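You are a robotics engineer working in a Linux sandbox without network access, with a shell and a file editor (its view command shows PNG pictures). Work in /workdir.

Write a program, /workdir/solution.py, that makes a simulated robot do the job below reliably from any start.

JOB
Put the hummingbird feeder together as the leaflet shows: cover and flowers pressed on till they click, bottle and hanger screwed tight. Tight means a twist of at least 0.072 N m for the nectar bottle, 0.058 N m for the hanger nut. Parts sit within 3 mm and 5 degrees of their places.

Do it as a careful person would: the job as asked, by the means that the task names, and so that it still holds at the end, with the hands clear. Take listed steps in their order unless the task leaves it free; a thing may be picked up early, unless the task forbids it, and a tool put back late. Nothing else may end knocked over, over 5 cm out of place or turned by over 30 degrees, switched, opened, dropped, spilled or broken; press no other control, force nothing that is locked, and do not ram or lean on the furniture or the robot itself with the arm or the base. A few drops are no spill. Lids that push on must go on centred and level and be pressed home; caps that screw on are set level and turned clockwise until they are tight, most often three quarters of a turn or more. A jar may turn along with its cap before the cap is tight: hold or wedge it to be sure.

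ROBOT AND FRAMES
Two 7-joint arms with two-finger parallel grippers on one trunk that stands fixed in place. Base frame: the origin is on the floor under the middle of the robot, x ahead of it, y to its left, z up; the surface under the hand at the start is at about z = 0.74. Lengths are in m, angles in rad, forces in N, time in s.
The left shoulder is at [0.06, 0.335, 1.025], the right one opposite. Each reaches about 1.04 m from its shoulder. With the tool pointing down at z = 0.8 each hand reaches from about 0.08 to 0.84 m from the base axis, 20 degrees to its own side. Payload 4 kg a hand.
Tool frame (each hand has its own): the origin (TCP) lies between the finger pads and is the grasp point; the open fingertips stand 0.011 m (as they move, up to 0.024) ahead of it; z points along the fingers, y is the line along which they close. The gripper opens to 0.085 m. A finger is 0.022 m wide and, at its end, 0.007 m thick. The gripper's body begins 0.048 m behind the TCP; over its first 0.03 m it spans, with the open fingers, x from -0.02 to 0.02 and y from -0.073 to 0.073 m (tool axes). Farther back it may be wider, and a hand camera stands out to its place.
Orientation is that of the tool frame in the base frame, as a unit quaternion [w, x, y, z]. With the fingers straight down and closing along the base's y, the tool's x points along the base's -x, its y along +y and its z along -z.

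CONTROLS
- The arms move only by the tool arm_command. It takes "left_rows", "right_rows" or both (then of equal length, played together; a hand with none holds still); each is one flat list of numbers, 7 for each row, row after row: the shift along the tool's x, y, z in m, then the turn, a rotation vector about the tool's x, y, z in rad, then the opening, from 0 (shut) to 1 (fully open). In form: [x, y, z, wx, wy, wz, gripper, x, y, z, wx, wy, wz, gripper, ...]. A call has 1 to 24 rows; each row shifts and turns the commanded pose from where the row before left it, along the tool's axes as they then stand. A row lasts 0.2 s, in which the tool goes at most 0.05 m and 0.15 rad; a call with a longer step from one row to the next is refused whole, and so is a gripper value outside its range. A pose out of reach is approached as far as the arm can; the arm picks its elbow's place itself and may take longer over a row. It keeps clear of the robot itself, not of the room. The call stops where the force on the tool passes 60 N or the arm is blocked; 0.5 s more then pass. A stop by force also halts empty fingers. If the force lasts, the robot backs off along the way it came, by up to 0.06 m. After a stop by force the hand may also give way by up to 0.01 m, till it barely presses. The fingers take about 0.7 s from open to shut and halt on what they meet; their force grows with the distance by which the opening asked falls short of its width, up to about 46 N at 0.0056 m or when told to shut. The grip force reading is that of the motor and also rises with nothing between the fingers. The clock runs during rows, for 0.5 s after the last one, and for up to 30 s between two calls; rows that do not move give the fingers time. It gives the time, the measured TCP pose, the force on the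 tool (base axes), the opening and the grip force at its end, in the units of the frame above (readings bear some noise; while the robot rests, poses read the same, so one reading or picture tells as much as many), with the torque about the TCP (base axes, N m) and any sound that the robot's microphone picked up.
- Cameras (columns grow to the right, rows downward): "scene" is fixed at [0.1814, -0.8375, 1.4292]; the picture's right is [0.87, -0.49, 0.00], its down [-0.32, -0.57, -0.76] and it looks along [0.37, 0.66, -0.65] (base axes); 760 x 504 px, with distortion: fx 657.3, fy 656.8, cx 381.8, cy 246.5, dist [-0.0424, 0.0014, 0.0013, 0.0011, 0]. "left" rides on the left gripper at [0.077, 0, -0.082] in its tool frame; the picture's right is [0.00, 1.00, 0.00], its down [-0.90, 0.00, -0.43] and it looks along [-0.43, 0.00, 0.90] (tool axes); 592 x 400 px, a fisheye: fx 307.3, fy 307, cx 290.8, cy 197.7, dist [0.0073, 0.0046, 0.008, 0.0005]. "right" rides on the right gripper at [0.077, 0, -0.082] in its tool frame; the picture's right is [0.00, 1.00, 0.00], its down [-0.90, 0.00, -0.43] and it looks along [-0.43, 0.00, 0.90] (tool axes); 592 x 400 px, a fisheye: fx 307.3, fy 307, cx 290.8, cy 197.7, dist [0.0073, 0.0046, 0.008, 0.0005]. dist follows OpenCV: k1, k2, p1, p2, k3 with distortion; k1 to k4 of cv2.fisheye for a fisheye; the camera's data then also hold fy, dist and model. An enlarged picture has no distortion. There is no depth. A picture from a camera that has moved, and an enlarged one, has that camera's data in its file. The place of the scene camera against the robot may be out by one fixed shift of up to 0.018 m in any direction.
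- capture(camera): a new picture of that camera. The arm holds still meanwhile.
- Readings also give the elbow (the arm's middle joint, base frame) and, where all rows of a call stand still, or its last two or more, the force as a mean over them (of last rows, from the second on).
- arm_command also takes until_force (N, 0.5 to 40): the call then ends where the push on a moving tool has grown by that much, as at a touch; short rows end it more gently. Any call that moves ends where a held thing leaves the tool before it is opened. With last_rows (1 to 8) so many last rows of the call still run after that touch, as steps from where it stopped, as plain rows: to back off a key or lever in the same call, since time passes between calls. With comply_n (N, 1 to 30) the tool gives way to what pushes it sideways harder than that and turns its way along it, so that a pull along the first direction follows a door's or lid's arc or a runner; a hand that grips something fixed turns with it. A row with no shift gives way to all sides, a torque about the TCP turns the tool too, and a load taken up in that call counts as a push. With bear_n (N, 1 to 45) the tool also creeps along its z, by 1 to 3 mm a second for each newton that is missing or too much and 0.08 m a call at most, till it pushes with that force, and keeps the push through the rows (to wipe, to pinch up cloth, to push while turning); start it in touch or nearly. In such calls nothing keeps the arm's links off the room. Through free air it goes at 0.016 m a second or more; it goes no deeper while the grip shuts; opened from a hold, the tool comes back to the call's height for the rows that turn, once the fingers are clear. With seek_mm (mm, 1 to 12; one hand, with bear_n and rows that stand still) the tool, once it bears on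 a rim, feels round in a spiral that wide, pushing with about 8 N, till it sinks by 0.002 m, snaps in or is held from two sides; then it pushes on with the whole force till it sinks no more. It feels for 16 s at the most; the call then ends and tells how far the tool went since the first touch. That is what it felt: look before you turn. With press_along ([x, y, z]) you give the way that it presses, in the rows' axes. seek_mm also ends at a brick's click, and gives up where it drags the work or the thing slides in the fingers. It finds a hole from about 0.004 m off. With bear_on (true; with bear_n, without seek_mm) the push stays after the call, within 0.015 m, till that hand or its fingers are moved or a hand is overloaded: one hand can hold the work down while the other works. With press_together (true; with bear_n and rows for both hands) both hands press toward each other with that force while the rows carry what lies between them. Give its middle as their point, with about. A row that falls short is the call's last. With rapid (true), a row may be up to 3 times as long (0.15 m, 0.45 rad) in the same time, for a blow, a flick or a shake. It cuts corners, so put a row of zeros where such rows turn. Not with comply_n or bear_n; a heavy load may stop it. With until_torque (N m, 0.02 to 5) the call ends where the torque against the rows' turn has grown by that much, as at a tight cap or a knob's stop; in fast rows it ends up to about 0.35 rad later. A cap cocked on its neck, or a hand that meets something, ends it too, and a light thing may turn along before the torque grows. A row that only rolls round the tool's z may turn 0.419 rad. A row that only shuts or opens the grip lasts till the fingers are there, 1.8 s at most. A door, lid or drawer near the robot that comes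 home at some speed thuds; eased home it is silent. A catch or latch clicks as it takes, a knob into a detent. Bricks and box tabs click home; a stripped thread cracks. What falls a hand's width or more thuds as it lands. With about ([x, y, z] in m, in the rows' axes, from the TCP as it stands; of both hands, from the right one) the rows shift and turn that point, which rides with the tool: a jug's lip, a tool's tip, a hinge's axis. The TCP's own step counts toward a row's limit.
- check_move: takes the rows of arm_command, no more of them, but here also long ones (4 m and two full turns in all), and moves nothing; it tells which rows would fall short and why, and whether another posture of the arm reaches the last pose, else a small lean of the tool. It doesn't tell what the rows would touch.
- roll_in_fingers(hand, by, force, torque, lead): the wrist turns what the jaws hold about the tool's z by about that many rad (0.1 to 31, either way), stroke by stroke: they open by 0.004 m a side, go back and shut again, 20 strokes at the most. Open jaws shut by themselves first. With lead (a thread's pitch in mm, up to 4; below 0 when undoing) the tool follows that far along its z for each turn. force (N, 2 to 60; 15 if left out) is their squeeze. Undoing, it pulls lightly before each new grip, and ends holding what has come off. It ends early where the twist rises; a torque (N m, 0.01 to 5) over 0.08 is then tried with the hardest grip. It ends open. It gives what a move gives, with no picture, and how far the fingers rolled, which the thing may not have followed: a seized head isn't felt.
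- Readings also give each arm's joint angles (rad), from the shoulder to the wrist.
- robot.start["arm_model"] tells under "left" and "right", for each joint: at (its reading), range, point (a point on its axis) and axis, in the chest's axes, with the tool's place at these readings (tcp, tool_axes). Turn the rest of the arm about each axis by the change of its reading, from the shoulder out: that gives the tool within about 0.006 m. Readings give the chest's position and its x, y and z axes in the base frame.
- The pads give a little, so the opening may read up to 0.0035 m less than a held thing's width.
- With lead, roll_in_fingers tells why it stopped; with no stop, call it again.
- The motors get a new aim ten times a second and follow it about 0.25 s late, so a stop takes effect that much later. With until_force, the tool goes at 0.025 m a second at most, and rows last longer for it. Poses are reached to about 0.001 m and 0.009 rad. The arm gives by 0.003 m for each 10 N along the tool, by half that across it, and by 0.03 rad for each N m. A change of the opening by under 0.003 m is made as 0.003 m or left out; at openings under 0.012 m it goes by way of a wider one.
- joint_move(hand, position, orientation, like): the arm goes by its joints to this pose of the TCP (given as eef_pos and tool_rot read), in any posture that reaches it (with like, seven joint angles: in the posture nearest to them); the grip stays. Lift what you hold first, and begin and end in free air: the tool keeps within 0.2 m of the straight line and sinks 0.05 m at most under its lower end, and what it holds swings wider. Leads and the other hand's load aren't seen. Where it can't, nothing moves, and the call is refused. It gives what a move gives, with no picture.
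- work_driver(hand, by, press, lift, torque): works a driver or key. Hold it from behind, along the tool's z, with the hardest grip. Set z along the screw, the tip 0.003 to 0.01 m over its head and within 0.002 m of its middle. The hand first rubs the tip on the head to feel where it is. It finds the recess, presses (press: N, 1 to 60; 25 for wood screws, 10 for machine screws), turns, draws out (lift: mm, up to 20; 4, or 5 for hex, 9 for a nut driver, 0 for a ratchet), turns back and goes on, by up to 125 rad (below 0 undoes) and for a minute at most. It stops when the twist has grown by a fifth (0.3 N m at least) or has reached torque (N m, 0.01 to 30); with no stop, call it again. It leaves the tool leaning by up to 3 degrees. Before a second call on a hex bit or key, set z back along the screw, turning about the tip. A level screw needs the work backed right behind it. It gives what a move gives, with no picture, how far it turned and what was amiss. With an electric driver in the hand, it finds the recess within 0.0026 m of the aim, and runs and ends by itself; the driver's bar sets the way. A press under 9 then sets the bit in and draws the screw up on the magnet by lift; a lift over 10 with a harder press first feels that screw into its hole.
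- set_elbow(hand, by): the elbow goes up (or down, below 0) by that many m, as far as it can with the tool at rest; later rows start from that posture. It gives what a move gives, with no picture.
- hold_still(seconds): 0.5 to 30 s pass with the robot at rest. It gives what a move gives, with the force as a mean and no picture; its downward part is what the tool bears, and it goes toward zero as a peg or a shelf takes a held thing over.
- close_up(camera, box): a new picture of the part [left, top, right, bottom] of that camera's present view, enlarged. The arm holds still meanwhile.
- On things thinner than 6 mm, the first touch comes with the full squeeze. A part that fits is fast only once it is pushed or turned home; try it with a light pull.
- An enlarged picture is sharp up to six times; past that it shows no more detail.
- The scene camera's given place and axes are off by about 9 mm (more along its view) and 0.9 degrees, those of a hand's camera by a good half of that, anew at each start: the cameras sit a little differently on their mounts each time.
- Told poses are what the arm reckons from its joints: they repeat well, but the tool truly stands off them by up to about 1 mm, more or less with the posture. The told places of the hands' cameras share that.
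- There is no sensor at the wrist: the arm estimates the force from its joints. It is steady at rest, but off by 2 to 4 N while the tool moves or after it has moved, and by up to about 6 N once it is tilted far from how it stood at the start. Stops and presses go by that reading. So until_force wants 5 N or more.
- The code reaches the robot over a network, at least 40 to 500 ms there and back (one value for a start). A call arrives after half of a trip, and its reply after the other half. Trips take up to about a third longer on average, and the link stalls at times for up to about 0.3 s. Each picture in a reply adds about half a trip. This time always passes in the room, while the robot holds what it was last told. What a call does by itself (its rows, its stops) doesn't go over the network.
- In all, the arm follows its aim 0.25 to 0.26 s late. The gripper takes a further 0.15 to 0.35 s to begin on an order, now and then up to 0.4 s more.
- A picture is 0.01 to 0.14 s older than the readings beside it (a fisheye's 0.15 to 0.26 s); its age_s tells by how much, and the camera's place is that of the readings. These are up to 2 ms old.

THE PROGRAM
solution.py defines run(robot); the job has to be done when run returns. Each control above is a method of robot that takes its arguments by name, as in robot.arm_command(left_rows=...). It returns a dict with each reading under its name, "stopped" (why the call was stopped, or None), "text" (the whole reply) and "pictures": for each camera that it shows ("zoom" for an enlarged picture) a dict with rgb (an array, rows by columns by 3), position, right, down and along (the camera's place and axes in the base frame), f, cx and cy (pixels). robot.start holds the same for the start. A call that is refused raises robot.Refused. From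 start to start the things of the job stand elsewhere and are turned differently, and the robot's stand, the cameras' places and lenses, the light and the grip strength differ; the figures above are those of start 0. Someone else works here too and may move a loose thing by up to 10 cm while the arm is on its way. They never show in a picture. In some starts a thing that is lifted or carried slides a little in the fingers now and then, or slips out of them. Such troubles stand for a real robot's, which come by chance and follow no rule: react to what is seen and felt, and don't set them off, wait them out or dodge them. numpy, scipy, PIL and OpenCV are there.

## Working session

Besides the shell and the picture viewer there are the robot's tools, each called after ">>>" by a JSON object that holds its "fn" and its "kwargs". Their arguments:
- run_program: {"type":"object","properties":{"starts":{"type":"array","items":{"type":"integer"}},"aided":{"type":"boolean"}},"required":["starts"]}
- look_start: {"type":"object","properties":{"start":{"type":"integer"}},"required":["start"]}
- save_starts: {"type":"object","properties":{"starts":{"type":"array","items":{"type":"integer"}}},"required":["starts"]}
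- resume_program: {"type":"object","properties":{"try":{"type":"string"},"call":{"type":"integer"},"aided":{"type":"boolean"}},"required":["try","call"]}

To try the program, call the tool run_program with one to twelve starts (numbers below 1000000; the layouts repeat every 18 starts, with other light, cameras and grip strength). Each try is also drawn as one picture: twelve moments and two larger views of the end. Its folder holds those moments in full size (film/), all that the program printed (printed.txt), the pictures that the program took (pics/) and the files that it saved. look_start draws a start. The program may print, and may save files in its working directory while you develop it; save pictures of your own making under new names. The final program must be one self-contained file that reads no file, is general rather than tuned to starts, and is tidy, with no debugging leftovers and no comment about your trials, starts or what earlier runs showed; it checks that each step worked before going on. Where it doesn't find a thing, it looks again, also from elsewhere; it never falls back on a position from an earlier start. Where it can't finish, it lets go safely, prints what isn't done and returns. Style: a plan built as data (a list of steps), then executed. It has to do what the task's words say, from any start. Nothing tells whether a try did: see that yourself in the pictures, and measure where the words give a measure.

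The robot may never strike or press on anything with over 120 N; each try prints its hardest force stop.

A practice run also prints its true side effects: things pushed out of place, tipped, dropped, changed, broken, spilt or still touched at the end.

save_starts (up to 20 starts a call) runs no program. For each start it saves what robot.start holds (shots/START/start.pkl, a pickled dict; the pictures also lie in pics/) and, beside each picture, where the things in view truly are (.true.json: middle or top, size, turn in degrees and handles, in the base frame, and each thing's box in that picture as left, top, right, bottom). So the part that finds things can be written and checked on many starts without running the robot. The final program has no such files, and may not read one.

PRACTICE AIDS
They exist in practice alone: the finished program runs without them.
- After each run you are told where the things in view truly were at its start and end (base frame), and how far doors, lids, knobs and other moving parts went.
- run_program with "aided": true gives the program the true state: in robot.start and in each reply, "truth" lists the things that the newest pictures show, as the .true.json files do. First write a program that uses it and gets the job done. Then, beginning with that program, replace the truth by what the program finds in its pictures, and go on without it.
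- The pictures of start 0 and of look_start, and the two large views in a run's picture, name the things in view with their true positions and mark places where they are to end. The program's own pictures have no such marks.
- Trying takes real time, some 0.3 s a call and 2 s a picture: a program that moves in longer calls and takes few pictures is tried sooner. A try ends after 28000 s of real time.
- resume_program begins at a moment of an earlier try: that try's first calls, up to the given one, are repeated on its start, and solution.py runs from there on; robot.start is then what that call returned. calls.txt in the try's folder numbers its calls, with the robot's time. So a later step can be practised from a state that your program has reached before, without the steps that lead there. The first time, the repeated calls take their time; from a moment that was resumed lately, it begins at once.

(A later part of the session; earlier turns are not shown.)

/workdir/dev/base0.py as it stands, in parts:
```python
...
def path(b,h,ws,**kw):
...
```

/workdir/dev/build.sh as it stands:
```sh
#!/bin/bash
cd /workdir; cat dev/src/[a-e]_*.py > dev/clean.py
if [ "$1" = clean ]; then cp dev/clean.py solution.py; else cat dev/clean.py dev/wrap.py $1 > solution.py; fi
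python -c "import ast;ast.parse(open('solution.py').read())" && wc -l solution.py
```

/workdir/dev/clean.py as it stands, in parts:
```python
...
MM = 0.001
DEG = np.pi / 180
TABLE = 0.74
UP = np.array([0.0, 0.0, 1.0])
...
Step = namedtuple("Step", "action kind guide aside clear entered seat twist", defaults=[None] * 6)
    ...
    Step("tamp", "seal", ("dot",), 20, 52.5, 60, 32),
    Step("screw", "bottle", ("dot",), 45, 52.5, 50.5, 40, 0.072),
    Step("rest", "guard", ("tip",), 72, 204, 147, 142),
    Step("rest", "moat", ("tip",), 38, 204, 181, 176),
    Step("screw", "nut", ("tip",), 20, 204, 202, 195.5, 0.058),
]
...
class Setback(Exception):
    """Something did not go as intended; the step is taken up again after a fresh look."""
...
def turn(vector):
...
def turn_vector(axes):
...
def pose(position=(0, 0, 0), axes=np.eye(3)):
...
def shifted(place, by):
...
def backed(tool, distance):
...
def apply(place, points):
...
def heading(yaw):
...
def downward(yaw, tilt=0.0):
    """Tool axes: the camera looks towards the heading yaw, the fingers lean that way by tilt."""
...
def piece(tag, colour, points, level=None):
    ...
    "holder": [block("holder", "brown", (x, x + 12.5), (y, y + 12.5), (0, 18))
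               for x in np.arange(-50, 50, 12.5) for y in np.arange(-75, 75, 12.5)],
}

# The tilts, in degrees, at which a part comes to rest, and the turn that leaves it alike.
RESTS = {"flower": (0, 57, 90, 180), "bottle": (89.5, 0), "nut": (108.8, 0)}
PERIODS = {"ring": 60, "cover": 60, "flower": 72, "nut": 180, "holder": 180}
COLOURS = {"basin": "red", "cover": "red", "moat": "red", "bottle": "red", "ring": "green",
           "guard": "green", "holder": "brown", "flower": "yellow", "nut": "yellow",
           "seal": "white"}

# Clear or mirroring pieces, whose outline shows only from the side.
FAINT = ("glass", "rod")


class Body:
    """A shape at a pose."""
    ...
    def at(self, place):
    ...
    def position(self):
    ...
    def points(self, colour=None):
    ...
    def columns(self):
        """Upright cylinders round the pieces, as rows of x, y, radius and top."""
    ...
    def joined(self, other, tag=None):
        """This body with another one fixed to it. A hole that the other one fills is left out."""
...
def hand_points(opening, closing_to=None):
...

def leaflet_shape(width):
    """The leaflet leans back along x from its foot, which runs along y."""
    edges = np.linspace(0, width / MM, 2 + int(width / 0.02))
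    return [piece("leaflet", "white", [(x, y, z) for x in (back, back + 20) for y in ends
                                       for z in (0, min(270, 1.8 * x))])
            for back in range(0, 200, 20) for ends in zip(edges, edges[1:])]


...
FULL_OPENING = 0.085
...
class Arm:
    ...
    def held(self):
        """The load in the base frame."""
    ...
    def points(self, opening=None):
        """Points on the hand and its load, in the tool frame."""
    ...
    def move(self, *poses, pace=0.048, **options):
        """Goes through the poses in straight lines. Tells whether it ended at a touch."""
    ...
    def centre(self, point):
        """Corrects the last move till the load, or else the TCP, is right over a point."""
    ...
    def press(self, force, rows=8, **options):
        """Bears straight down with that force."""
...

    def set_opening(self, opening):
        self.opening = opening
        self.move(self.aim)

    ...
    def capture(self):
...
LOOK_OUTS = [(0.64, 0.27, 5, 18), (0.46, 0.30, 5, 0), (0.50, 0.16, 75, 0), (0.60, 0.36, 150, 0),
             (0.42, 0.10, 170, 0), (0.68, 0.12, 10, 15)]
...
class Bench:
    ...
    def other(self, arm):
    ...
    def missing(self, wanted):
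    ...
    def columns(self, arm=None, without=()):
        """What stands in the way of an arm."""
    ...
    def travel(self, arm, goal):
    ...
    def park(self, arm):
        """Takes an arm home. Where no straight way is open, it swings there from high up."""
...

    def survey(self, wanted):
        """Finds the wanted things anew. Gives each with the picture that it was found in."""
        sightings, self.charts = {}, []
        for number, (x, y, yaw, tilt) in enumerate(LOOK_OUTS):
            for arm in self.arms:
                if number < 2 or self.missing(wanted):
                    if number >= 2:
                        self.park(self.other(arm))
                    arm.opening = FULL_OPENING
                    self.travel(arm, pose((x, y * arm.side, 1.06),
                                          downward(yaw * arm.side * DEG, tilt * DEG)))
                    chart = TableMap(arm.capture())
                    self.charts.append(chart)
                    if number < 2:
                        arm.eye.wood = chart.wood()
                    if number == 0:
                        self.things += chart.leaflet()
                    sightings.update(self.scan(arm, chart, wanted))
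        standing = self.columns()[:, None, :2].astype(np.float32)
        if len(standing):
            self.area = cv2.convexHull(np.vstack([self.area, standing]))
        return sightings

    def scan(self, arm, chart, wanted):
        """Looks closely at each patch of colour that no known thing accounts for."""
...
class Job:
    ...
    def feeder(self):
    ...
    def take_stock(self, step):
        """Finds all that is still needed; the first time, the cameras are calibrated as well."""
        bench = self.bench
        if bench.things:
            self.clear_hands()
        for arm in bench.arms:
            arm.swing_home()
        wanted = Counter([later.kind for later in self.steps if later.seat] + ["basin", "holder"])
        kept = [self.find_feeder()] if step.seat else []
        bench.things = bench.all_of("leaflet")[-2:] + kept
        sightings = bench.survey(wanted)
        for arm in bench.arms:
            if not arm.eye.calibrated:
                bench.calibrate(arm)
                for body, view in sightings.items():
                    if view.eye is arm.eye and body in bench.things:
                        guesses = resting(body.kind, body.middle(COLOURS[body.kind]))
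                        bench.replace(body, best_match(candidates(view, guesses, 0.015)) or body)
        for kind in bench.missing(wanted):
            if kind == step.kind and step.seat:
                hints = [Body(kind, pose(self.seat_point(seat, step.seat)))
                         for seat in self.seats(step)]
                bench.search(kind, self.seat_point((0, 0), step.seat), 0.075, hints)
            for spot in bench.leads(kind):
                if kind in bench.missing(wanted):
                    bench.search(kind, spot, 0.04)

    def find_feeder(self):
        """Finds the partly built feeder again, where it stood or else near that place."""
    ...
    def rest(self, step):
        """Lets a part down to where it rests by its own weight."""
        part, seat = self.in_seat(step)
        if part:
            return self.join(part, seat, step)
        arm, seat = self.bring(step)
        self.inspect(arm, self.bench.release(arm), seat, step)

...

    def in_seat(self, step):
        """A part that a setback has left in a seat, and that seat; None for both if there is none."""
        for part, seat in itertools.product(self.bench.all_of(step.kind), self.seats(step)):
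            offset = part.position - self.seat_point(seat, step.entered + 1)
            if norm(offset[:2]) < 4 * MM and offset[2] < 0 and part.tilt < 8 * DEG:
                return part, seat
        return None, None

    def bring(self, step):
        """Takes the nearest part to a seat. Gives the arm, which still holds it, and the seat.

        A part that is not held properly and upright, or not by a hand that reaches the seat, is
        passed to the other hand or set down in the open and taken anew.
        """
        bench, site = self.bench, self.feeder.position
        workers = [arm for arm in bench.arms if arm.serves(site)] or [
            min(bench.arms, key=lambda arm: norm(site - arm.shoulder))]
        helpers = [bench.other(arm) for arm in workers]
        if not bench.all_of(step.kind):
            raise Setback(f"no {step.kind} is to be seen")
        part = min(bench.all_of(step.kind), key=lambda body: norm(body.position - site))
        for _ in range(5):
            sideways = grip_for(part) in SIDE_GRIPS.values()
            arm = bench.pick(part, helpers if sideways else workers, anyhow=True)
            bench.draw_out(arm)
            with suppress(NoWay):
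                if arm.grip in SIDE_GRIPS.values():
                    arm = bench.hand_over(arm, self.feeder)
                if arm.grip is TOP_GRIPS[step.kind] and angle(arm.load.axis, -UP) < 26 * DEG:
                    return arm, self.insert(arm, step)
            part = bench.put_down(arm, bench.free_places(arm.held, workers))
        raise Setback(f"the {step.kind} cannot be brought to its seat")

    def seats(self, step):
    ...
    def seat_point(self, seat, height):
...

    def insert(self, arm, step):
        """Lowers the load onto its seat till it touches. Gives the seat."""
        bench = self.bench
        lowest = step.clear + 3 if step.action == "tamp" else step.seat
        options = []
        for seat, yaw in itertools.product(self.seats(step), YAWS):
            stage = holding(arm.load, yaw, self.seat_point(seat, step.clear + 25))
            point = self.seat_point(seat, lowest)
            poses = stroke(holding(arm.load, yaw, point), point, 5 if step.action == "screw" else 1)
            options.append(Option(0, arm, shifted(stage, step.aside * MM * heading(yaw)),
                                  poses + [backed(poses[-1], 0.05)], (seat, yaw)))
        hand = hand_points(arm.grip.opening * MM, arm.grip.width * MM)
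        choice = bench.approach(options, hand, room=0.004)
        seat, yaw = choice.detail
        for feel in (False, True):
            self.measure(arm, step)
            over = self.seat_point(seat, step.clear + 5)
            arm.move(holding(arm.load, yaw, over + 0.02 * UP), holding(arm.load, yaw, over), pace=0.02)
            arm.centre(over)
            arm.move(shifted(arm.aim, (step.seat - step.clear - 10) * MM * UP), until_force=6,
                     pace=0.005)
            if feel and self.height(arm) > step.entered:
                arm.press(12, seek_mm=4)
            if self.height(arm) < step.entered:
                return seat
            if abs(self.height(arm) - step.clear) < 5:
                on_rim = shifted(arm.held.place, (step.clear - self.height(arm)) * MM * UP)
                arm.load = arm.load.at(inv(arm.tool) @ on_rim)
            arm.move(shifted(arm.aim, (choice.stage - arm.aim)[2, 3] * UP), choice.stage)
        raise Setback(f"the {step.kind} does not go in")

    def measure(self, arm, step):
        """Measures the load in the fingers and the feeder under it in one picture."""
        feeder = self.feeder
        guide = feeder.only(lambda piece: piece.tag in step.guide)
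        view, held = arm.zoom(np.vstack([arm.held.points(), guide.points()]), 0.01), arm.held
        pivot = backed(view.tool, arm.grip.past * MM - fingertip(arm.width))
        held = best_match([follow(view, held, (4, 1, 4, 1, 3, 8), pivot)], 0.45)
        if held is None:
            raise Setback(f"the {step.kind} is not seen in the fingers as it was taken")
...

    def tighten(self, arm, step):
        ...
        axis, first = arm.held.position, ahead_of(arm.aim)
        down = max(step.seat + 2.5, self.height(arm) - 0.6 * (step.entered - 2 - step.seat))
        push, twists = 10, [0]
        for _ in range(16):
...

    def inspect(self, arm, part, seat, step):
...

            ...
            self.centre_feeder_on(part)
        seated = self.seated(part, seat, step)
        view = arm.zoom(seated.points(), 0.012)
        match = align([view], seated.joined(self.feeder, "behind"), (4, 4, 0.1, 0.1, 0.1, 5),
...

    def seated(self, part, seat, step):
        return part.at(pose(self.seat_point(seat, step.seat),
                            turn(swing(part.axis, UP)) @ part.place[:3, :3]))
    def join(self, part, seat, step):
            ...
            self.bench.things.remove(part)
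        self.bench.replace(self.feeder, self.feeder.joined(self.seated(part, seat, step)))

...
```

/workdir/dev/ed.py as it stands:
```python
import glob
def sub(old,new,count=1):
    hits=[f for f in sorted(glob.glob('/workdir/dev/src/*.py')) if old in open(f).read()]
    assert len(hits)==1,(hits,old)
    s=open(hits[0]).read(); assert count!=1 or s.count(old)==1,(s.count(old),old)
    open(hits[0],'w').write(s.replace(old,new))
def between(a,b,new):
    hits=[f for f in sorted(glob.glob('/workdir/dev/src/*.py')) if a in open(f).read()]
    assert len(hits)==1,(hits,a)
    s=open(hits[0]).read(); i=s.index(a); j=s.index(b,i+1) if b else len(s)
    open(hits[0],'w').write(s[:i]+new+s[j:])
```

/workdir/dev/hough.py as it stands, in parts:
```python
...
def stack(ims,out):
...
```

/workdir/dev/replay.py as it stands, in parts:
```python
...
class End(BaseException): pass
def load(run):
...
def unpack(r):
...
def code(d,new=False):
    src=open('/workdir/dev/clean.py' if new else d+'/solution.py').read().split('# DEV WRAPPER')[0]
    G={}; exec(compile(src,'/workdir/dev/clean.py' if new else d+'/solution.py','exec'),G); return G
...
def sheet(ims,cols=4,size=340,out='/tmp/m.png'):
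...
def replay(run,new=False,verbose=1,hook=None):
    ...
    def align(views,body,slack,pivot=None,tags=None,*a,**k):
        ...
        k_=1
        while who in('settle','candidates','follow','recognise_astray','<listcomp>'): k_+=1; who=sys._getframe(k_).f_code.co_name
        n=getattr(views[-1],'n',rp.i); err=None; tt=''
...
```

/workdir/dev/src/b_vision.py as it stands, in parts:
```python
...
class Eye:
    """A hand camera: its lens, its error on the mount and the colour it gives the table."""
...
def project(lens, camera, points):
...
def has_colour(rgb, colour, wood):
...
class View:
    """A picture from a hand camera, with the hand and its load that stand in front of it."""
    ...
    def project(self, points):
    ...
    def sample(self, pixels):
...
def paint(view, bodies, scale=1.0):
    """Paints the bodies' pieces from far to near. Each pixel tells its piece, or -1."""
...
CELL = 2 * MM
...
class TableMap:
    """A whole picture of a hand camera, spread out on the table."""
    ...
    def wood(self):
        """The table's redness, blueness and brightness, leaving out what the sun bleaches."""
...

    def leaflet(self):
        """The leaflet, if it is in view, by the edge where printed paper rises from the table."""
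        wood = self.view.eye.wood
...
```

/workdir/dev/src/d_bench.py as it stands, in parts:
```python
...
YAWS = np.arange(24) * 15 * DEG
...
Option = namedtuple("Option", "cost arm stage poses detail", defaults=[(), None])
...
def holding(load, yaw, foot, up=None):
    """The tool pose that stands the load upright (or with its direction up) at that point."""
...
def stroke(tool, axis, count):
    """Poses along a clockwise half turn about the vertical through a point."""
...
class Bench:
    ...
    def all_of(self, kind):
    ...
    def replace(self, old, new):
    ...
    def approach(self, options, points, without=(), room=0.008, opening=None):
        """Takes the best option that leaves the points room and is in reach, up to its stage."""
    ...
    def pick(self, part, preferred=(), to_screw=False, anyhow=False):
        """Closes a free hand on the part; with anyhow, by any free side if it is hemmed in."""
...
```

```bash
cd /workdir; python - <<'E'
exec(open('/workdir/dev/replay.py').read().split("if __name__")[0])
d,L=load('039_start112')
sheet([list(unpack(L[n][2])['pictures'].values())[0]['rgb'] for n in (842,847)],2,592)
print(L[852][2]['text'][:900])
print(L[844][2]['text'][:300])
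E
```

```text
time_s: 1088.9
left_eef_pos: [0.3792, 0.4593, 1.0603]
left_tool_rot: [0.002, 0.708, -0.706, 0.001]
left_contact_force: [-0.2, 0.9, 0.0]
left_mean force: [-0.27, 0.84, 0.04]
left_wrist_torque: [-0.03, 0.21, 0.3]
left_gripper_width: 0.0348
left_finger_force: 0.1
left_joint angles: [-1.4, 0.309, -1.304, 1.688, 0.297, 1.382, 1.62]
left_elbow: [0.0713, 0.4519, 1.4279]
right_eef_pos: [0.5468, -0.1016, 0.9849]
right_tool_rot: [-0.005, 0.501, 0.866, 0.004]
right_contact_force: [-1.1, 0.6, 5.6]
right_mean force: [-2.3, 0.58, 7.39]
right_wrist_torque: [0.15, -0.47, 0.07]
right_gripper_width: 0.0049
right_finger_force: 43.9
right_joint angles: [-2.185, -0.881, -1.829, 1.215, -0.855, 1.616, 2.272]
right_elbow: [0.2391, -0.0541, 1.2881]
right joints allow a turn about the tool's z of: [5.411, -0.873]
the right tool went since the first touch: [0.0036, 0.0014, -0.0044]
chest position: [-0.0003, -0.0, 
time_s: 1064.2
left_eef_pos: [0.3793, 0.4592, 1.0603]
left_tool_rot: [0.002, 0.708, -0.706, 0.001]
left_contact_force: [-0.3, 0.7, -0.3]
left_wrist_torque: [0.15, 0.14, 0.12]
left_gripper_width: 0.0348
left_finger_force: 0.1
left_joint angles: [-1.4, 0.309, -1.304, 1.688, 0.297, 1.382, 1.62]
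left_el
```

View /tmp/m.png

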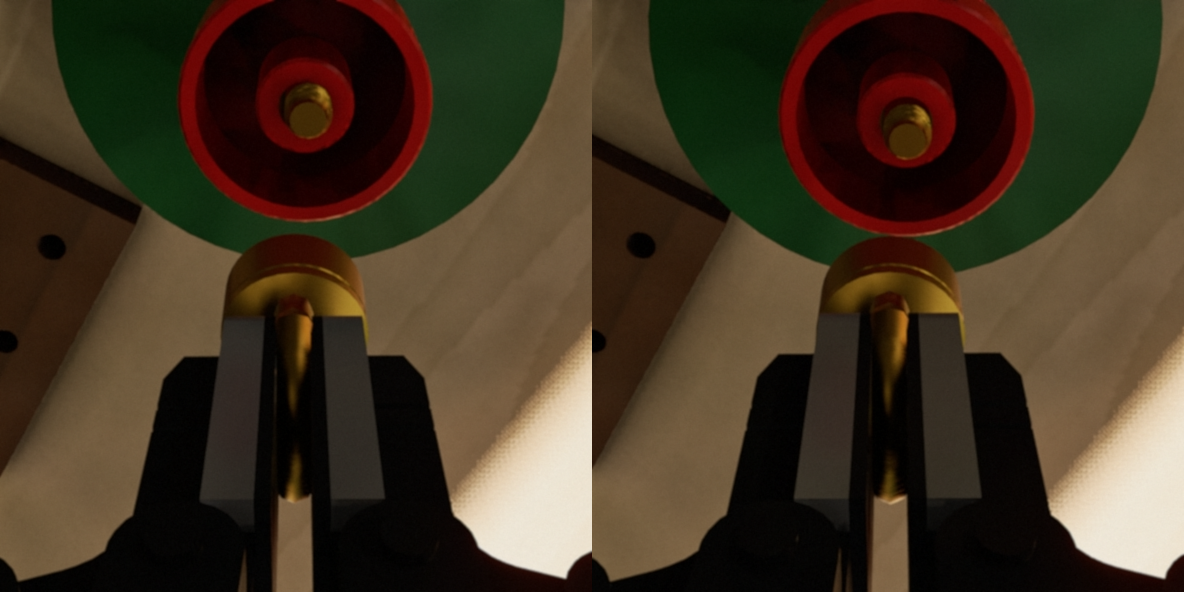

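```bash
cd /workdir; python - <<'E'
exec(open('dev/ed.py').read())
sub('Step("screw", "bottle", ("dot",), 45, 52.5, 50.5, 40, 0.072)','Step("screw", "bottle", ("dot",), 45, 52.5, 51.3, 40, 0.072)')
sub('Step("screw", "nut", ("tip",), 20, 204, 202, 195.5, 0.058)','Step("screw", "nut", ("tip",), 20, 204, 203, 195.5, 0.058)')
sub('''        part, seat = self.in_seat(step)
        arm, seat = (bench.pick(part, to_screw=True), seat) if part else self.bring(step)
''','''        part, seat = self.in_seat(step, 2.5)
        if part:
            height = min((part.position[2] - TABLE) / MM, step.entered - 2)
            part = bench.replace(part, self.seated(part, seat, height))
        arm, seat = (bench.pick(part, to_screw=True), seat) if part else self.bring(step)
''')
between('    def in_seat(self, step):','    def bring(','''    def in_seat(self, step, leeway=1):
        """A part that a setback has left in a seat, and that seat; else None for both."""
        for part, seat in itertools.product(self.bench.all_of(step.kind), self.seats(step)):
            offset = part.position - self.seat_point(seat, step.entered - 3)
            if max(norm(offset[:2]), offset[2]) < leeway * 4 * MM and part.tilt < leeway * 8 * DEG:
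                return part, seat
        return None, None

''')
between('    def insert(self, arm, step):','    def measure(','''    def insert(self, arm, step):
        """Lowers the load onto its seat till it touches. Gives the seat."""
        bench, screwed = self.bench, step.action == "screw"
        lowest = step.clear + 3 if step.action == "tamp" else step.seat
        options = []
        for seat, yaw in itertools.product(self.seats(step), YAWS):
            stage = holding(arm.load, yaw, self.seat_point(seat, step.clear + 25))
            point = self.seat_point(seat, lowest)
            poses = stroke(holding(arm.load, yaw, point), point, 5 if screwed else 1)
            options.append(Option(0, arm, shifted(stage, step.aside * MM * heading(yaw)),
                                  poses + [backed(poses[-1], 0.05)], (seat, yaw)))
        hand = hand_points(arm.grip.opening * MM, arm.grip.width * MM)
        choice = bench.approach(options, hand, room=0.004)
        seat, yaw = choice.detail
        for feel in (screwed, True):
            self.measure(arm, step)
            over = self.seat_point(seat, step.clear + 5)
            arm.move(holding(arm.load, yaw, over + 0.02 * UP), holding(arm.load, yaw, over),
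                     pace=0.02)
            arm.centre(over)
            arm.move(shifted(arm.aim, (step.seat - step.clear - 10) * MM * UP), until_force=6,
                     pace=0.005)
            near_rim = abs(self.height(arm) - step.clear) < 5
            if feel and near_rim and self.height(arm) > step.entered:
                arm.seek()
            # A thread may have caught already: lifting that part would lift the feeder.
            if self.height(arm) < step.entered or screwed and near_rim:
                return seat
            if near_rim:
                on_rim = shifted(arm.held.place, (step.clear - self.height(arm)) * MM * UP)
                arm.load = arm.load.at(inv(arm.tool) @ on_rim)
            arm.move(shifted(arm.aim, (choice.stage - arm.aim)[2, 3] * UP))
            arm.move(choice.stage)
        raise Setback(f"the {step.kind} does not go in")

''')
sub('''    def set_opening(self, opening):''','''    def seek(self):
        """Feels round for the hole under the load; if it does not sink, it goes back."""
        first = self.aim
        self.press(12, seek_mm=4)
        self.press(2)
        if first[2, 3] - self.aim[2, 3] < 1.5 * MM:
            self.move(shifted(self.aim, (first - self.aim)[:3, 3] * [1, 1, 0]), pace=0.002)

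    def set_opening(self, opening):''')
sub('''    def seated(self, part, seat, step):
        return part.at(pose(self.seat_point(seat, step.seat),''','''    def seated(self, part, seat, height):
        return part.at(pose(self.seat_point(seat, height),''')
sub('seated = self.seated(part, seat, step)\n','seated = self.seated(part, seat, step.seat)\n')
sub('self.feeder.joined(self.seated(part, seat, step))','self.feeder.joined(self.seated(part, seat, step.seat))')
sub('self.height(arm) - 0.6 * (step.entered - 2 - step.seat))','self.height(arm) - 0.5 * (step.entered - 2 - step.seat))')
E
dev/build.sh; ls /tmp/h /tmp/w | head -80 | tr '\n' ' '; cat dev/harvest.py dev/harvest2.py; nproc; free -g
```

```text
1914 solution.py
/tmp/h: 029_start10.pkl 029_start5.pkl 029_start6.pkl 034_start1.pkl 034_start3.pkl 034_start4.pkl 034_start9.pkl 035_start11.pkl 035_start12.pkl 035_start13.pkl 035_start7.pkl 035_start8.pkl 036_start14.pkl 036_start15.pkl 036_start16.pkl 036_start17.pkl  /tmp/w: 026_start2.pkl 027_start0.pkl 028_start1.pkl 028_start10.pkl 028_start5.pkl 028_start6.pkl 034_start3.pkl 034_start4.pkl 034_start8.pkl 034_start9.pkl 035_start11.pkl 035_start12.pkl 035_start13.pkl 035_start7.pkl 036_start14.pkl 036_start15.pkl 036_start16.pkl 036_start17.pkl 039_start108.pkl 039_start109.pkl 039_start110.pkl 039_start111.pkl 039_start112.pkl 039_start113.pkl """harvest.py run kind: keeps the pictures in which that kind was aligned"""
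exec(open('/workdir/dev/replay.py').read().split("if __name__")[0])
import os,io,contextlib
os.makedirs('/tmp/h',exist_ok=True)
for run in sys.argv[1:]:
    with contextlib.redirect_stdout(io.StringIO()): G,L,ev=replay(run,verbose=0)
    out={}
    for e in ev:
        v=e['views'][0]; key=(e['n'],e['who'],e['kind'],e['tags'] is None)
        if key in out or len(e['views'])>1: continue
        b=e['body']
        out[key]=dict(run=run,n=e['n'],who=e['who'],kind=e['kind'],mount=v.eye.mount,wood=v.eye.wood,place=b.place,pieces=[tuple(p) for p in b.pieces] if b.pieces is not G['SHAPES'][b.kind] else None,slack=e['slack'],pivot=e['pivot'],tags=e['tags'],hand=L[e['n']][1].get('camera'),truth=L[e['n']][2].get('truth'),picture=list(L[e['n']][2]['pictures'].values())[0],width=[r for n,k,r in L[:e['n']+1] if isinstance(r,dict) and 'left_gripper_width' in r][-1][L[e['n']][1]['camera']+'_gripper_width'])
    pickle.dump(list(out.values()),open(f'/tmp/h/{run}.pkl','wb'))
"""keeps the first whole pictures of each hand and the pictures with the bottle, without replay"""
exec(open('/workdir/dev/replay.py').read().split("if __name__")[0])
import os; os.makedirs('/tmp/w',exist_ok=True)
for run in sys.argv[1:]:
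    d,L=load(run); out=[]
    for n,(name,k,r) in enumerate(L):
        if name=='capture' and len(out)<4 and k['camera']!='scene':
            w=[q for _,_,q in L[:n+1] if isinstance(q,dict) and 'left_gripper_width' in q][-1][k['camera']+'_gripper_width']
            out.append(dict(run=run,n=n,hand=k['camera'],picture=r['pictures'][k['camera']],truth=r.get('truth'),width=w))
    pickle.dump(out,open(f'/tmp/w/{run}.pkl','wb'))
2
               total        used        free      shared  buff/cache   available
Mem:               3           0           2           0           1           3
Swap:              0           0           0
```

```bash
cd /workdir; python - <<'E'
exec(open('dev/ed.py').read())
between('            near_rim = abs(self.height(arm) - step.clear) < 5\n','                on_rim = shifted(','''            landed = self.height(arm) < step.clear + 5
            if feel and landed and self.height(arm) > step.entered:
                arm.seek()
            # A thread may have caught already: lifting that part would lift the feeder.
            if self.height(arm) < step.entered or screwed and landed:
                return seat
            if landed and self.height(arm) > step.clear - 5:
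''')
E
dev/build.sh
cat > /tmp/r112.py <<'E'
exec(open('/workdir/dev/replay.py').read().split("if __name__")[0])
keep=[]
def hook(G,rp):
    f=G['recognise_astray']
    def g(views,kind,spot,reach,known,hints):
        t=time.time(); b=f(views,kind,spot,reach,known,hints)
        print(rp.i,'astray',kind,np.round(spot,3),reach,b and (np.round(b.position,3),round(np.degrees(b.tilt))),round(time.time()-t),flush=True)
        pk=lambda x:(x.kind,x.place,None if x.pieces is G['SHAPES'].get(x.kind) else [tuple(p) for p in x.pieces])
        keep.append(dict(n=rp.i,kind=kind,spot=spot,reach=reach,known=[pk(x) for x in known],hints=[pk(x) for x in hints],out=b and pk(b),views=[(v.picture,v.eye.mount,v.eye.wood,v.eye.calibrated) for v in views]))
        pickle.dump(keep,open('/tmp/astray112.pkl','wb'))
        if rp.i>1500: raise End('enough')
        return b
    G['recognise_astray']=g
G,L,ev=replay('039_start112',verbose=0,hook=hook)
E
nohup python -u /tmp/r112.py > /tmp/r112.txt 2>&1 &
cat > /tmp/l.py <<'E'
exec(open('/tmp/c.py').read())
def charts(run):
    for d in pickle.load(open(f'/tmp/w/{run}.pkl','rb')):
        p=dict(d['picture']); p['rgb']=cv2.imdecode(p['rgb'],1); eye=Eye(p); c=TableMap(View(p,eye,d['width'])); eye.wood=c.wood(); yield d,c
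E
python - <<'E'
exec(open('/tmp/l.py').read())
ims=[]
for run in ('039_start108','039_start112','039_start110'):
    for d,c in list(charts(run))[:2]:
        im=np.clip(c.rgb*(110/c.view.eye.wood[2]),0,255).astype(np.uint8)[::-1,::-1].copy()
        for b in c.leaflet():
            for p in b.points()[::3]:
                if p[2]<TABLE+0.001 : cv2.circle(im,(int((0.66-p[1])/CELL),int((1.0-p[0])/CELL)),1,(0,0,255),-1)
        ims.append(im[:260])
cv2.imwrite('/tmp/m.png',np.vstack([np.hstack(ims[i:i+2]) for i in (0,2,4)])[...,::-1])
E
```

```text
1914 solution.py
```

View /tmp/m.png

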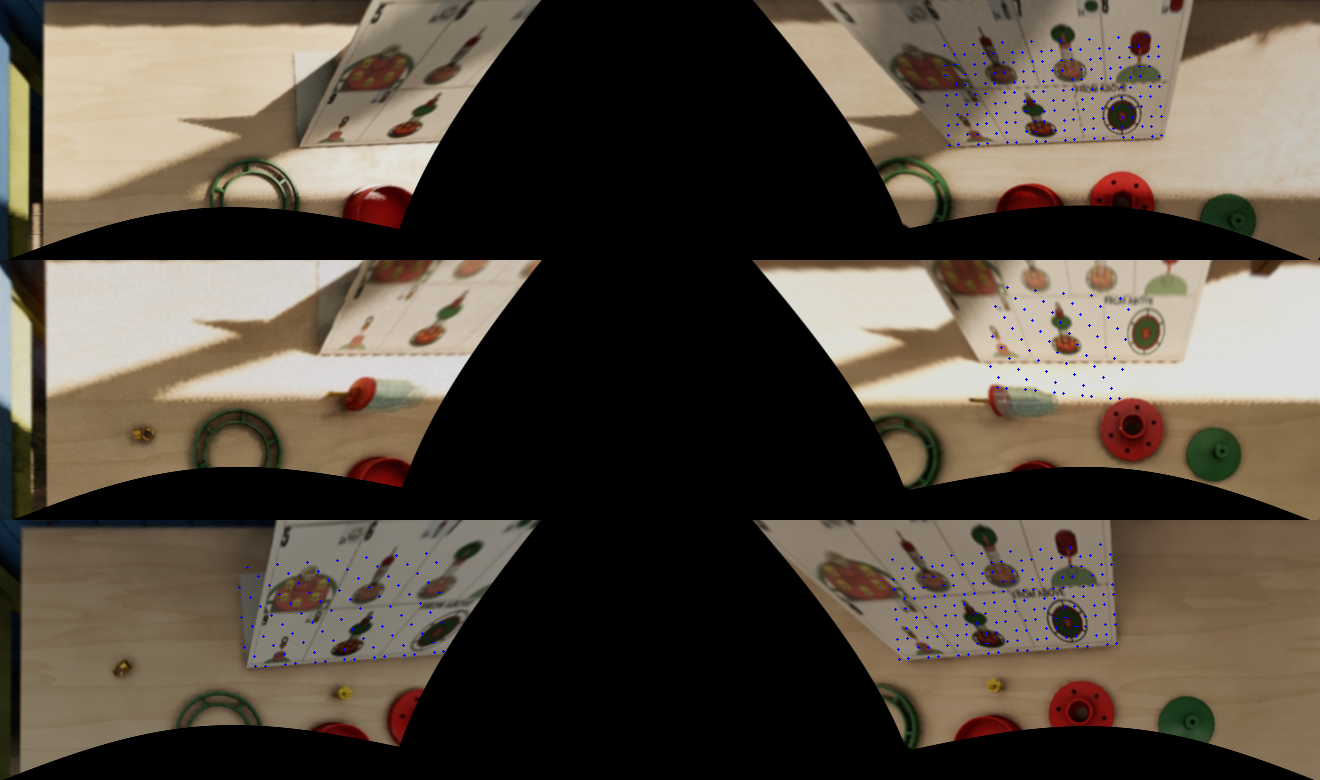

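```bash
cd /workdir; python - <<'E'
exec(open('/tmp/l.py').read())
import os
for f in sorted(glob.glob('/tmp/w/0[23][4-8]*.pkl'))[:18]:
    D=pickle.load(open(f,'rb'))
    T=[t for d in D for t in d['truth'] or [] if 'leaflet' in t['name']]
    print(os.path.basename(f),T[0] if T else None)
E
ls shots | head -30 | tr '\n' ' '; cat /tmp/r112.txt
```

```text
026_start2.pkl {'name': 'leaflet', 'centre': [0.827, -0.033, 0.873], 'size': [0.42, 0.193, 0.265], 'yaw': -86.0, 'tilt': 0, 'foot_top_z': [0.74, 1.005]}
027_start0.pkl {'name': 'leaflet', 'centre': [0.81, -0.142, 0.873], 'size': [0.42, 0.193, 0.265], 'yaw': -88.0, 'tilt': 0, 'foot_top_z': [0.74, 1.005]}
028_start1.pkl {'name': 'leaflet', 'centre': [0.974, -0.153, 0.873], 'size': [0.42, 0.193, 0.265], 'yaw': -94.0, 'tilt': 0, 'foot_top_z': [0.74, 1.005]}
028_start10.pkl {'name': 'leaflet', 'centre': [0.921, 0.098, 0.873], 'size': [0.42, 0.193, 0.265], 'yaw': -87.0, 'tilt': 0, 'foot_top_z': [0.74, 1.005]}
028_start5.pkl {'name': 'leaflet', 'centre': [0.855, -0.026, 0.873], 'size': [0.42, 0.193, 0.265], 'yaw': -85.0, 'tilt': 0, 'foot_top_z': [0.74, 1.005]}
028_start6.pkl {'name': 'leaflet', 'centre': [0.961, -0.069, 0.873], 'size': [0.42, 0.193, 0.265], 'yaw': -99.0, 'tilt': 0, 'foot_top_z': [0.74, 1.005]}
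034_start3.pkl {'name': 'leaflet', 'centre': [0.922, 0.036, 0.873], 'size': [0.42, 0.193, 0.265], 'yaw': -90.0, 'tilt': 0, 'foot_top_z': [0.74, 1.005]}
034_start4.pkl {'name': 'leaflet', 'centre': [0.912, -0.184, 0.873], 'size': [0.42, 0.193, 0.265], 'yaw': -90.0, 'tilt': 0, 'foot_top_z': [0.74, 1.005]}
034_start8.pkl None
034_start9.pkl {'name': 'leaflet', 'centre': [0.847, -0.171, 0.873], 'size': [0.42, 0.193, 0.265], 'yaw': -96.0, 'tilt': 0, 'foot_top_z': [0.74, 1.005]}
035_start11.pkl {'name': 'leaflet', 'centre': [0.777, 0.016, 0.873], 'size': [0.42, 0.193, 0.265], 'yaw': -90.0, 'tilt': 0, 'foot_top_z': [0.74, 1.005]}
035_start12.pkl {'name': 'leaflet', 'centre': [0.839, -0.214, 0.873], 'size': [0.42, 0.193, 0.265], 'yaw': -83.0, 'tilt': 0, 'foot_top_z': [0.74, 1.005]}
035_start13.pkl {'name': 'leaflet', 'centre': [0.966, -0.057, 0.873], 'size': [0.42, 0.193, 0.265], 'yaw': -95.0, 'tilt': 0, 'foot_top_z': [0.74, 1.005]}
035_start7.pkl {'name': 'leaflet', 'centre': [0.812, -0.054, 0.873], 'size': [0.42, 0.193, 0.265], 'yaw': -88.0, 'tilt': 0, 'foot_top_z': [0.74, 1.005]}
036_start14.pkl {'name': 'leaflet', 'centre': [0.929, -0.039, 0.873], 'size': [0.42, 0.193, 0.265], 'yaw': -89.0, 'tilt': 0, 'foot_top_z': [0.74, 1.005]}
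036_start15.pkl {'name': 'leaflet', 'centre': [0.926, 0.153, 0.873], 'size': [0.42, 0.193, 0.265], 'yaw': -85.0, 'tilt': 0, 'foot_top_z': [0.74, 1.005]}
036_start16.pkl {'name': 'leaflet', 'centre': [0.849, -0.075, 0.873], 'size': [0.42, 0.193, 0.265], 'yaw': -97.0, 'tilt': 0, 'foot_top_z': [0.74, 1.005]}
036_start17.pkl {'name': 'leaflet', 'centre': [0.9, -0.139, 0.873], 'size': [0.42, 0.193, 0.265], 'yaw': -95.0, 'tilt': 0, 'foot_top_z': [0.74, 1.005]}
0 1 10 11 12 13 14 15 16 17 2 3 4 5 6 7 8 9 280 astray holder [ 0.505 -0.221  0.76 ] 0.04 None 2
290 astray holder [0.814 0.152 0.76 ] 0.04 None 2
300 astray holder [ 0.289 -0.277  0.76 ] 0.04 None 2
```

```bash
cd /workdir; cat >> /tmp/l.py <<'E'
def truepose(run):
    T=[t for d in pickle.load(open(f'/tmp/w/{run}.pkl','rb')) for t in d['truth'] or [] if 'leaflet' in t['name']]
    if not T: return None
    yaw=(T[0]['yaw']+90)*DEG; c=np.array([*T[0]['centre'][:2],TABLE]); return pose(c-0.0965*heading(yaw),turn(yaw*UP))
E
python - <<'E'
exec(open('/tmp/l.py').read())
ims=[]
for run,k in (('035_start11',2),('036_start15',0),('028_start1',3),('035_start12',1)):
    d,c=list(charts(run))[k]; P=truepose(run)
    v,u=np.meshgrid(np.arange(260,-20,-0.75),np.arange(240,-240,-0.75),indexing='ij')
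    a=62*DEG
    pts=apply(P,np.stack([v*np.cos(a),u,v*np.sin(a)],-1)*MM)
    im=np.clip(c.view.sample(c.view.project(pts))*(130/c.view.eye.wood[2]),0,255).astype(np.uint8)
    for uu in range(-200,201,50): cv2.line(im,(int((240-uu)/.75),0),(int((240-uu)/.75),8),(0,0,255)); cv2.putText(im,str(uu),(int((240-uu)/.75)-12,20),0,.4,(0,0,255))
    for vv in range(0,251,50): cv2.line(im,(0,int((260-vv)/.75)),(640,int((260-vv)/.75)),(0,0,255)); cv2.putText(im,str(vv),(0,int((260-vv)/.75)),0,.4,(0,0,255))
    ims.append(im)
cv2.imwrite('/tmp/m.png',np.vstack([np.hstack(ims[i:i+2]) for i in (0,2)])[...,::-1])
E
```

```text
(no output)
```

View /tmp/m.png

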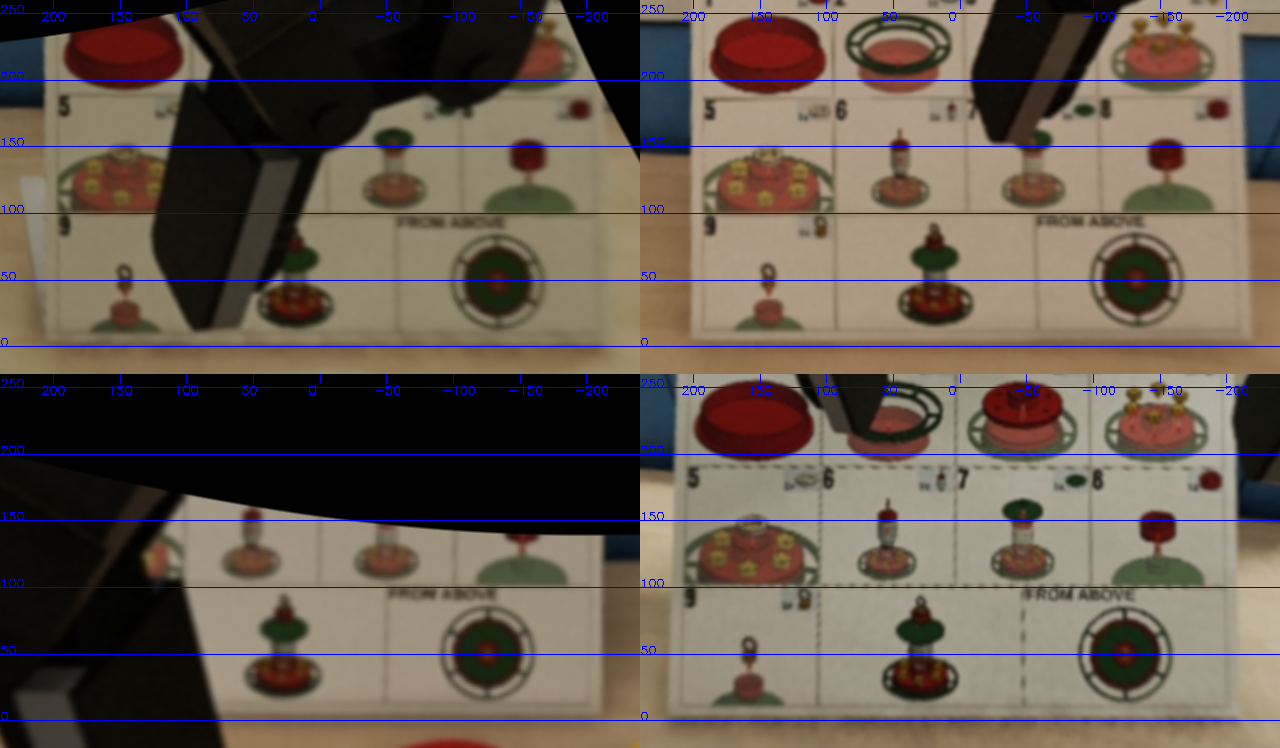

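```bash
cd /workdir; python - <<'E'
exec(open('dev/ed.py').read())
between('def leaflet_shape(width):',None,'''''')
sub('''               for x in np.arange(-50, 50, 12.5) for y in np.arange(-75, 75, 12.5)],
}
''','''               for x in np.arange(-50, 50, 12.5) for y in np.arange(-75, 75, 12.5)],
    "leaflet": [piece("leaflet", "white", [(x, y, z) for x in (back, back + 20)
                                           for y in (side, side + 20)
                                           for z in (0, min(270, 1.9 * x))])
                for back in range(0, 200, 20) for side in range(-220, 220, 20)],
}

# The leaflet leans back along x from its foot. Its drawings lie so many mm to the left of its
# middle and up its face.
LEAFLET_LEAN = 62 * DEG
DRAWINGS = {"red": [(150, 220), (-50, 225), (-150, 215), (150, 122), (50, 117), (-50, 117),
                    (-150, 144), (150, 25), (25, 32), (-128, 50)],
            "green": [(25, 68), (-50, 157), (-150, 112), (-110, 50), (-146, 50)]}
''')
between('''
    def leaflet(self):''',None,'''

def find_leaflet(views):
    """The leaflet, if it is in view: the place at which most of its drawings are seen."""
    feet = np.stack(np.meshgrid(np.arange(0.6, 1.0, 0.005), np.arange(-0.35, 0.35, 0.005), TABLE),
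                    axis=-1)[:, :, 0]
    yaws = np.arange(-16, 16.1, 2) * DEG
    scores = np.zeros((len(yaws), *feet.shape[:2]))
    for view, colour in itertools.product(views, DRAWINGS):
        mask = has_colour(view.rgb, colour, view.eye.wood) & (paint(view, view.screens)[0] < 0)
        mask = mask.astype(np.float32)
        blobs = cv2.GaussianBlur(mask, (0, 0), 2) - cv2.GaussianBlur(mask, (0, 0), 25)
        for (score, yaw), (left, up) in itertools.product(zip(scores, yaws), DRAWINGS[colour]):
            spot = turn(yaw * UP) @ [up * np.cos(LEAFLET_LEAN), left, up * np.sin(LEAFLET_LEAN)]
            pixels = view.project(feet + spot * MM).astype(np.float32)
            score += cv2.remap(blobs, pixels, None, cv2.INTER_LINEAR)
    turned, *cell = np.unravel_index(scores.argmax(), scores.shape)
    place = pose(feet[tuple(cell)], turn(yaws[turned] * UP))
    return [Body("leaflet", place)] if scores.max() > 6 else []

''')
between('''    def survey(self, wanted):''','''        standing = self.columns()''','''    def look_out(self, arm, number):
        """Maps the table from one of the look-outs."""
        x, y, yaw, tilt = LOOK_OUTS[number]
        if number >= 2:
            self.park(self.other(arm))
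        arm.opening = FULL_OPENING
        self.travel(arm, pose((x, y * arm.side, 1.06), downward(yaw * arm.side * DEG, tilt * DEG)))
        chart = TableMap(arm.capture())
        if number < 2:
            arm.eye.wood = chart.wood()
        return chart

    def survey(self, wanted, kept):
        """Finds the wanted things anew. Gives each with the picture that it was found in."""
        self.things = self.all_of("leaflet") + kept
        far = {arm: self.look_out(arm, 0) for arm in self.arms}
        leaflets = find_leaflet([chart.view for chart in far.values()])
        self.things = (leaflets or self.all_of("leaflet")) + kept
        sightings, self.charts = {}, []
        for number, arm in itertools.product(range(len(LOOK_OUTS)), self.arms):
            if number < 2 or self.missing(wanted):
                self.charts.append(self.look_out(arm, number) if number else far[arm])
                sightings.update(self.scan(arm, self.charts[-1], wanted))
''')
sub('''        kept = [self.find_feeder()] if step.seat else []
        bench.things = bench.all_of("leaflet")[-2:] + kept
        sightings = bench.survey(wanted)
''','''        sightings = bench.survey(wanted, [self.find_feeder()] if step.seat else [])
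''')
sub('''        for kind in bench.missing(wanted):
            if kind == step.kind''','''        del wanted["holder"]
        for kind in bench.missing(wanted):
            if kind == step.kind''')
E
tail -c 300 dev/src/a_head.py | cat -A | tail -5; sed -i 's/    return \[Body("leaflet", place)\] if scores.max() > 6 else \[\]/    return [Body("leaflet", place)] if scores.max() > 6 else []/' dev/src/b_vision.py; dev/build.sh; cat > /tmp/l2.py <<'E'
exec(open('/tmp/l.py').read())
import os
src=open('/workdir/dev/clean.py').read(); f=src[src.index('def find_leaflet'):src.index('# ----',src.index('def find_leaflet'))].replace('    return [Body("leaflet", place)] if scores.max() > 6 else []','''    far=norm(feet-place[:3,3],axis=-1)>0.04
    return place,scores.max(),scores[:,far].max()''')
exec(f)
for f in sorted(glob.glob('/tmp/w/*.pkl')):
    run=os.path.basename(f)[:-4]; C=list(charts(run))[:2]; t=time.time()
    P,s,s2=find_leaflet([c.view for d,c in C]); T=truepose(run)
    print(run,[d['hand'][0] for d,c in C],np.round(P[:2,3],3),round(s,1),round(s2,1),T is not None and (np.round((P-T)[:2,3]*1e3),round(np.degrees(turn_vector(T[:3,:3].T@P[:3,:3])[2]))),round(time.time()-t,1))
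E
python /tmp/l2.py; cat /tmp/r112.txt
```

```text
$
def hand_points(opening, closing_to=None):$
    return np.vstack([part.points for part in hand_shape(opening, closing_to)])$
$
$
1918 solution.py
026_start2 ['l', 'r'] [ 0.725 -0.04 ] 13.2 5.2 (array([-6., -0.]), 2) 0.5
027_start0 ['l', 'r'] [ 0.71  -0.145] 12.8 5.2 (array([-4.,  0.]), 0) 0.5
028_start1 ['l', 'r'] [ 0.875 -0.145] 14.5 5.8 (array([-3.,  1.]), 0) 0.5
028_start10 ['l', 'r'] [0.82 0.09] 14.1 6.8 (array([-5., -3.]), -1) 0.4
028_start5 ['l', 'r'] [ 0.745 -0.03 ] 14.9 6.2 (array([-14.,   4.]), 1) 0.4
028_start6 ['l', 'r'] [ 0.865 -0.05 ] 14.1 5.8 (array([-1.,  4.]), -1) 0.4
034_start3 ['l', 'r'] [0.825 0.045] 14.9 5.7 (array([-0.,  9.]), 0) 0.4
034_start4 ['l', 'r'] [ 0.815 -0.185] 12.0 4.9 (array([-0., -1.]), -2) 0.4
034_start8 ['l', 'r'] [0.865 0.025] 11.8 5.2 False 0.4
034_start9 ['l', 'r'] [ 0.75  -0.165] 11.5 4.0 (array([-1., -4.]), -2) 0.4
035_start11 ['l', 'r'] [0.68 0.01] 14.5 6.4 (array([-0., -6.]), 0) 0.4
035_start12 ['l', 'r'] [ 0.74  -0.225] 11.3 3.9 (array([-3.,  1.]), -1) 0.4
035_start13 ['l', 'r'] [ 0.87 -0.05] 12.1 7.0 (array([ 0., -1.]), -1) 0.4
035_start7 ['l', 'r'] [ 0.72 -0.05] 14.9 5.2 (array([4., 7.]), 0) 0.4
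036_start14 ['l', 'r'] [ 0.835 -0.035] 14.9 7.3 (array([2., 6.]), -1) 0.4
036_start15 ['l', 'r'] [0.825 0.14 ] 11.2 4.9 (array([-5., -5.]), -1) 0.4
036_start16 ['l', 'r'] [ 0.75 -0.06] 13.3 5.2 (array([-3.,  3.]), -1) 0.5
036_start17 ['l', 'r'] [ 0.805 -0.125] 11.8 4.1 (array([1., 6.]), 1) 0.4
039_start108 ['l', 'r'] [ 0.715 -0.145] 11.6 4.6 False 0.4
039_start109 ['l', 'r'] [ 0.87  -0.145] 13.6 5.3 False 0.4
039_start110 ['l', 'r'] [ 0.725 -0.045] 11.0 5.4 False 0.4
039_start111 ['l', 'r'] [0.82  0.035] 16.9 6.5 False 0.4
039_start112 ['l', 'r'] [ 0.805 -0.185] 9.0 4.0 False 0.4
039_start113 ['l', 'r'] [ 0.75 -0.03] 12.6 5.6 False 0.4
280 astray holder [ 0.505 -0.221  0.76 ] 0.04 None 2
290 astray holder [0.814 0.152 0.76 ] 0.04 None 2
300 astray holder [ 0.289 -0.277  0.76 ] 0.04 None 2
>>> [479] seal: the seal is not seen in the fingers as it was taken
647 astray holder [ 0.586 -0.247  0.76 ] 0.04 None 2
655 astray holder [ 0.505 -0.209  0.76 ] 0.04 None 2
663 astray holder [ 0.289 -0.262  0.76 ] 0.04 None 3
>>> [853] nut: the nut does not go in
1005 astray holder [ 0.565 -0.315  0.76 ] 0.04 None 3
1013 astray holder [ 0.288 -0.262  0.76 ] 0.04 None 3
1023 astray holder [0.829 0.156 0.76 ] 0.04 None 3
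>>> [1033] nut: the fingers missed the nut
```

>>> {"fn": "save_starts", "kwargs": {"starts": [200,201,202,203,204,205,206,207,208,209,210,211,212,213,214,215,216,217,218,219]}}

```text
shots/200: start.pkl, pics/000_scene.true.json, pics/000_right.true.json, pics/000_left.true.json
shots/201: start.pkl, pics/000_scene.true.json, pics/000_right.true.json, pics/000_left.true.json
shots/202: start.pkl, pics/000_scene.true.json, pics/000_right.true.json, pics/000_left.true.json
shots/203: start.pkl, pics/000_scene.true.json, pics/000_right.true.json, pics/000_left.true.json
shots/204: start.pkl, pics/000_scene.true.json, pics/000_right.true.json, pics/000_left.true.json
shots/205: start.pkl, pics/000_scene.true.json, pics/000_right.true.json, pics/000_left.true.json
shots/206: start.pkl, pics/000_scene.true.json, pics/000_right.true.json, pics/000_left.true.json
shots/207: start.pkl, pics/000_scene.true.json, pics/000_right.true.json, pics/000_left.true.json
shots/208: start.pkl, pics/000_scene.true.json, pics/000_right.true.json, pics/000_left.true.json
shots/209: start.pkl, pics/000_scene.true.json, pics/000_right.true.json, pics/000_left.true.json
shots/210: start.pkl, pics/000_scene.true.json, pics/000_right.true.json, pics/000_left.true.json
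shots/211: start.pkl, pics/000_scene.true.json, pics/000_right.true.json, pics/000_left.true.json
shots/212: start.pkl, pics/000_scene.true.json, pics/000_right.true.json, pics/000_left.true.json
shots/213: start.pkl, pics/000_scene.true.json, pics/000_right.true.json, pics/000_left.true.json
shots/214: start.pkl, pics/000_scene.true.json, pics/000_right.true.json, pics/000_left.true.json
shots/215: start.pkl, pics/000_scene.true.json, pics/000_right.true.json, pics/000_left.true.json
shots/216: start.pkl, pics/000_scene.true.json, pics/000_right.true.json, pics/000_left.true.json
shots/217: start.pkl, pics/000_scene.true.json, pics/000_right.true.json, pics/000_left.true.json
shots/218: start.pkl, pics/000_scene.true.json, pics/000_right.true.json, pics/000_left.true.json
shots/219: start.pkl, pics/000_scene.true.json, pics/000_right.true.json, pics/000_left.true.json
```

>>> {"fn": "save_starts", "kwargs": {"starts": [220,221,222,223,224,225,226,227,228,229,230,231,232,233,234,235,236,237,238,239]}}

```text
shots/220: start.pkl, pics/000_scene.true.json, pics/000_right.true.json, pics/000_left.true.json
shots/221: start.pkl, pics/000_scene.true.json, pics/000_right.true.json, pics/000_left.true.json
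shots/222: start.pkl, pics/000_scene.true.json, pics/000_right.true.json, pics/000_left.true.json
shots/223: start.pkl, pics/000_scene.true.json, pics/000_right.true.json, pics/000_left.true.json
shots/224: start.pkl, pics/000_scene.true.json, pics/000_right.true.json, pics/000_left.true.json
shots/225: start.pkl, pics/000_scene.true.json, pics/000_right.true.json, pics/000_left.true.json
shots/226: start.pkl, pics/000_scene.true.json, pics/000_right.true.json, pics/000_left.true.json
shots/227: start.pkl, pics/000_scene.true.json, pics/000_right.true.json, pics/000_left.true.json
shots/228: start.pkl, pics/000_scene.true.json, pics/000_right.true.json, pics/000_left.true.json
shots/229: start.pkl, pics/000_scene.true.json, pics/000_right.true.json, pics/000_left.true.json
shots/230: start.pkl, pics/000_scene.true.json, pics/000_right.true.json, pics/000_left.true.json
shots/231: start.pkl, pics/000_scene.true.json, pics/000_right.true.json, pics/000_left.true.json
shots/232: start.pkl, pics/000_scene.true.json, pics/000_right.true.json, pics/000_left.true.json
shots/233: start.pkl, pics/000_scene.true.json, pics/000_right.true.json, pics/000_left.true.json
shots/234: start.pkl, pics/000_scene.true.json, pics/000_right.true.json, pics/000_left.true.json
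shots/235: start.pkl, pics/000_scene.true.json, pics/000_right.true.json, pics/000_left.true.json
shots/236: start.pkl, pics/000_scene.true.json, pics/000_right.true.json, pics/000_left.true.json
shots/237: start.pkl, pics/000_scene.true.json, pics/000_right.true.json, pics/000_left.true.json
shots/238: start.pkl, pics/000_scene.true.json, pics/000_right.true.json, pics/000_left.true.json
shots/239: start.pkl, pics/000_scene.true.json, pics/000_right.true.json, pics/000_left.true.json
```

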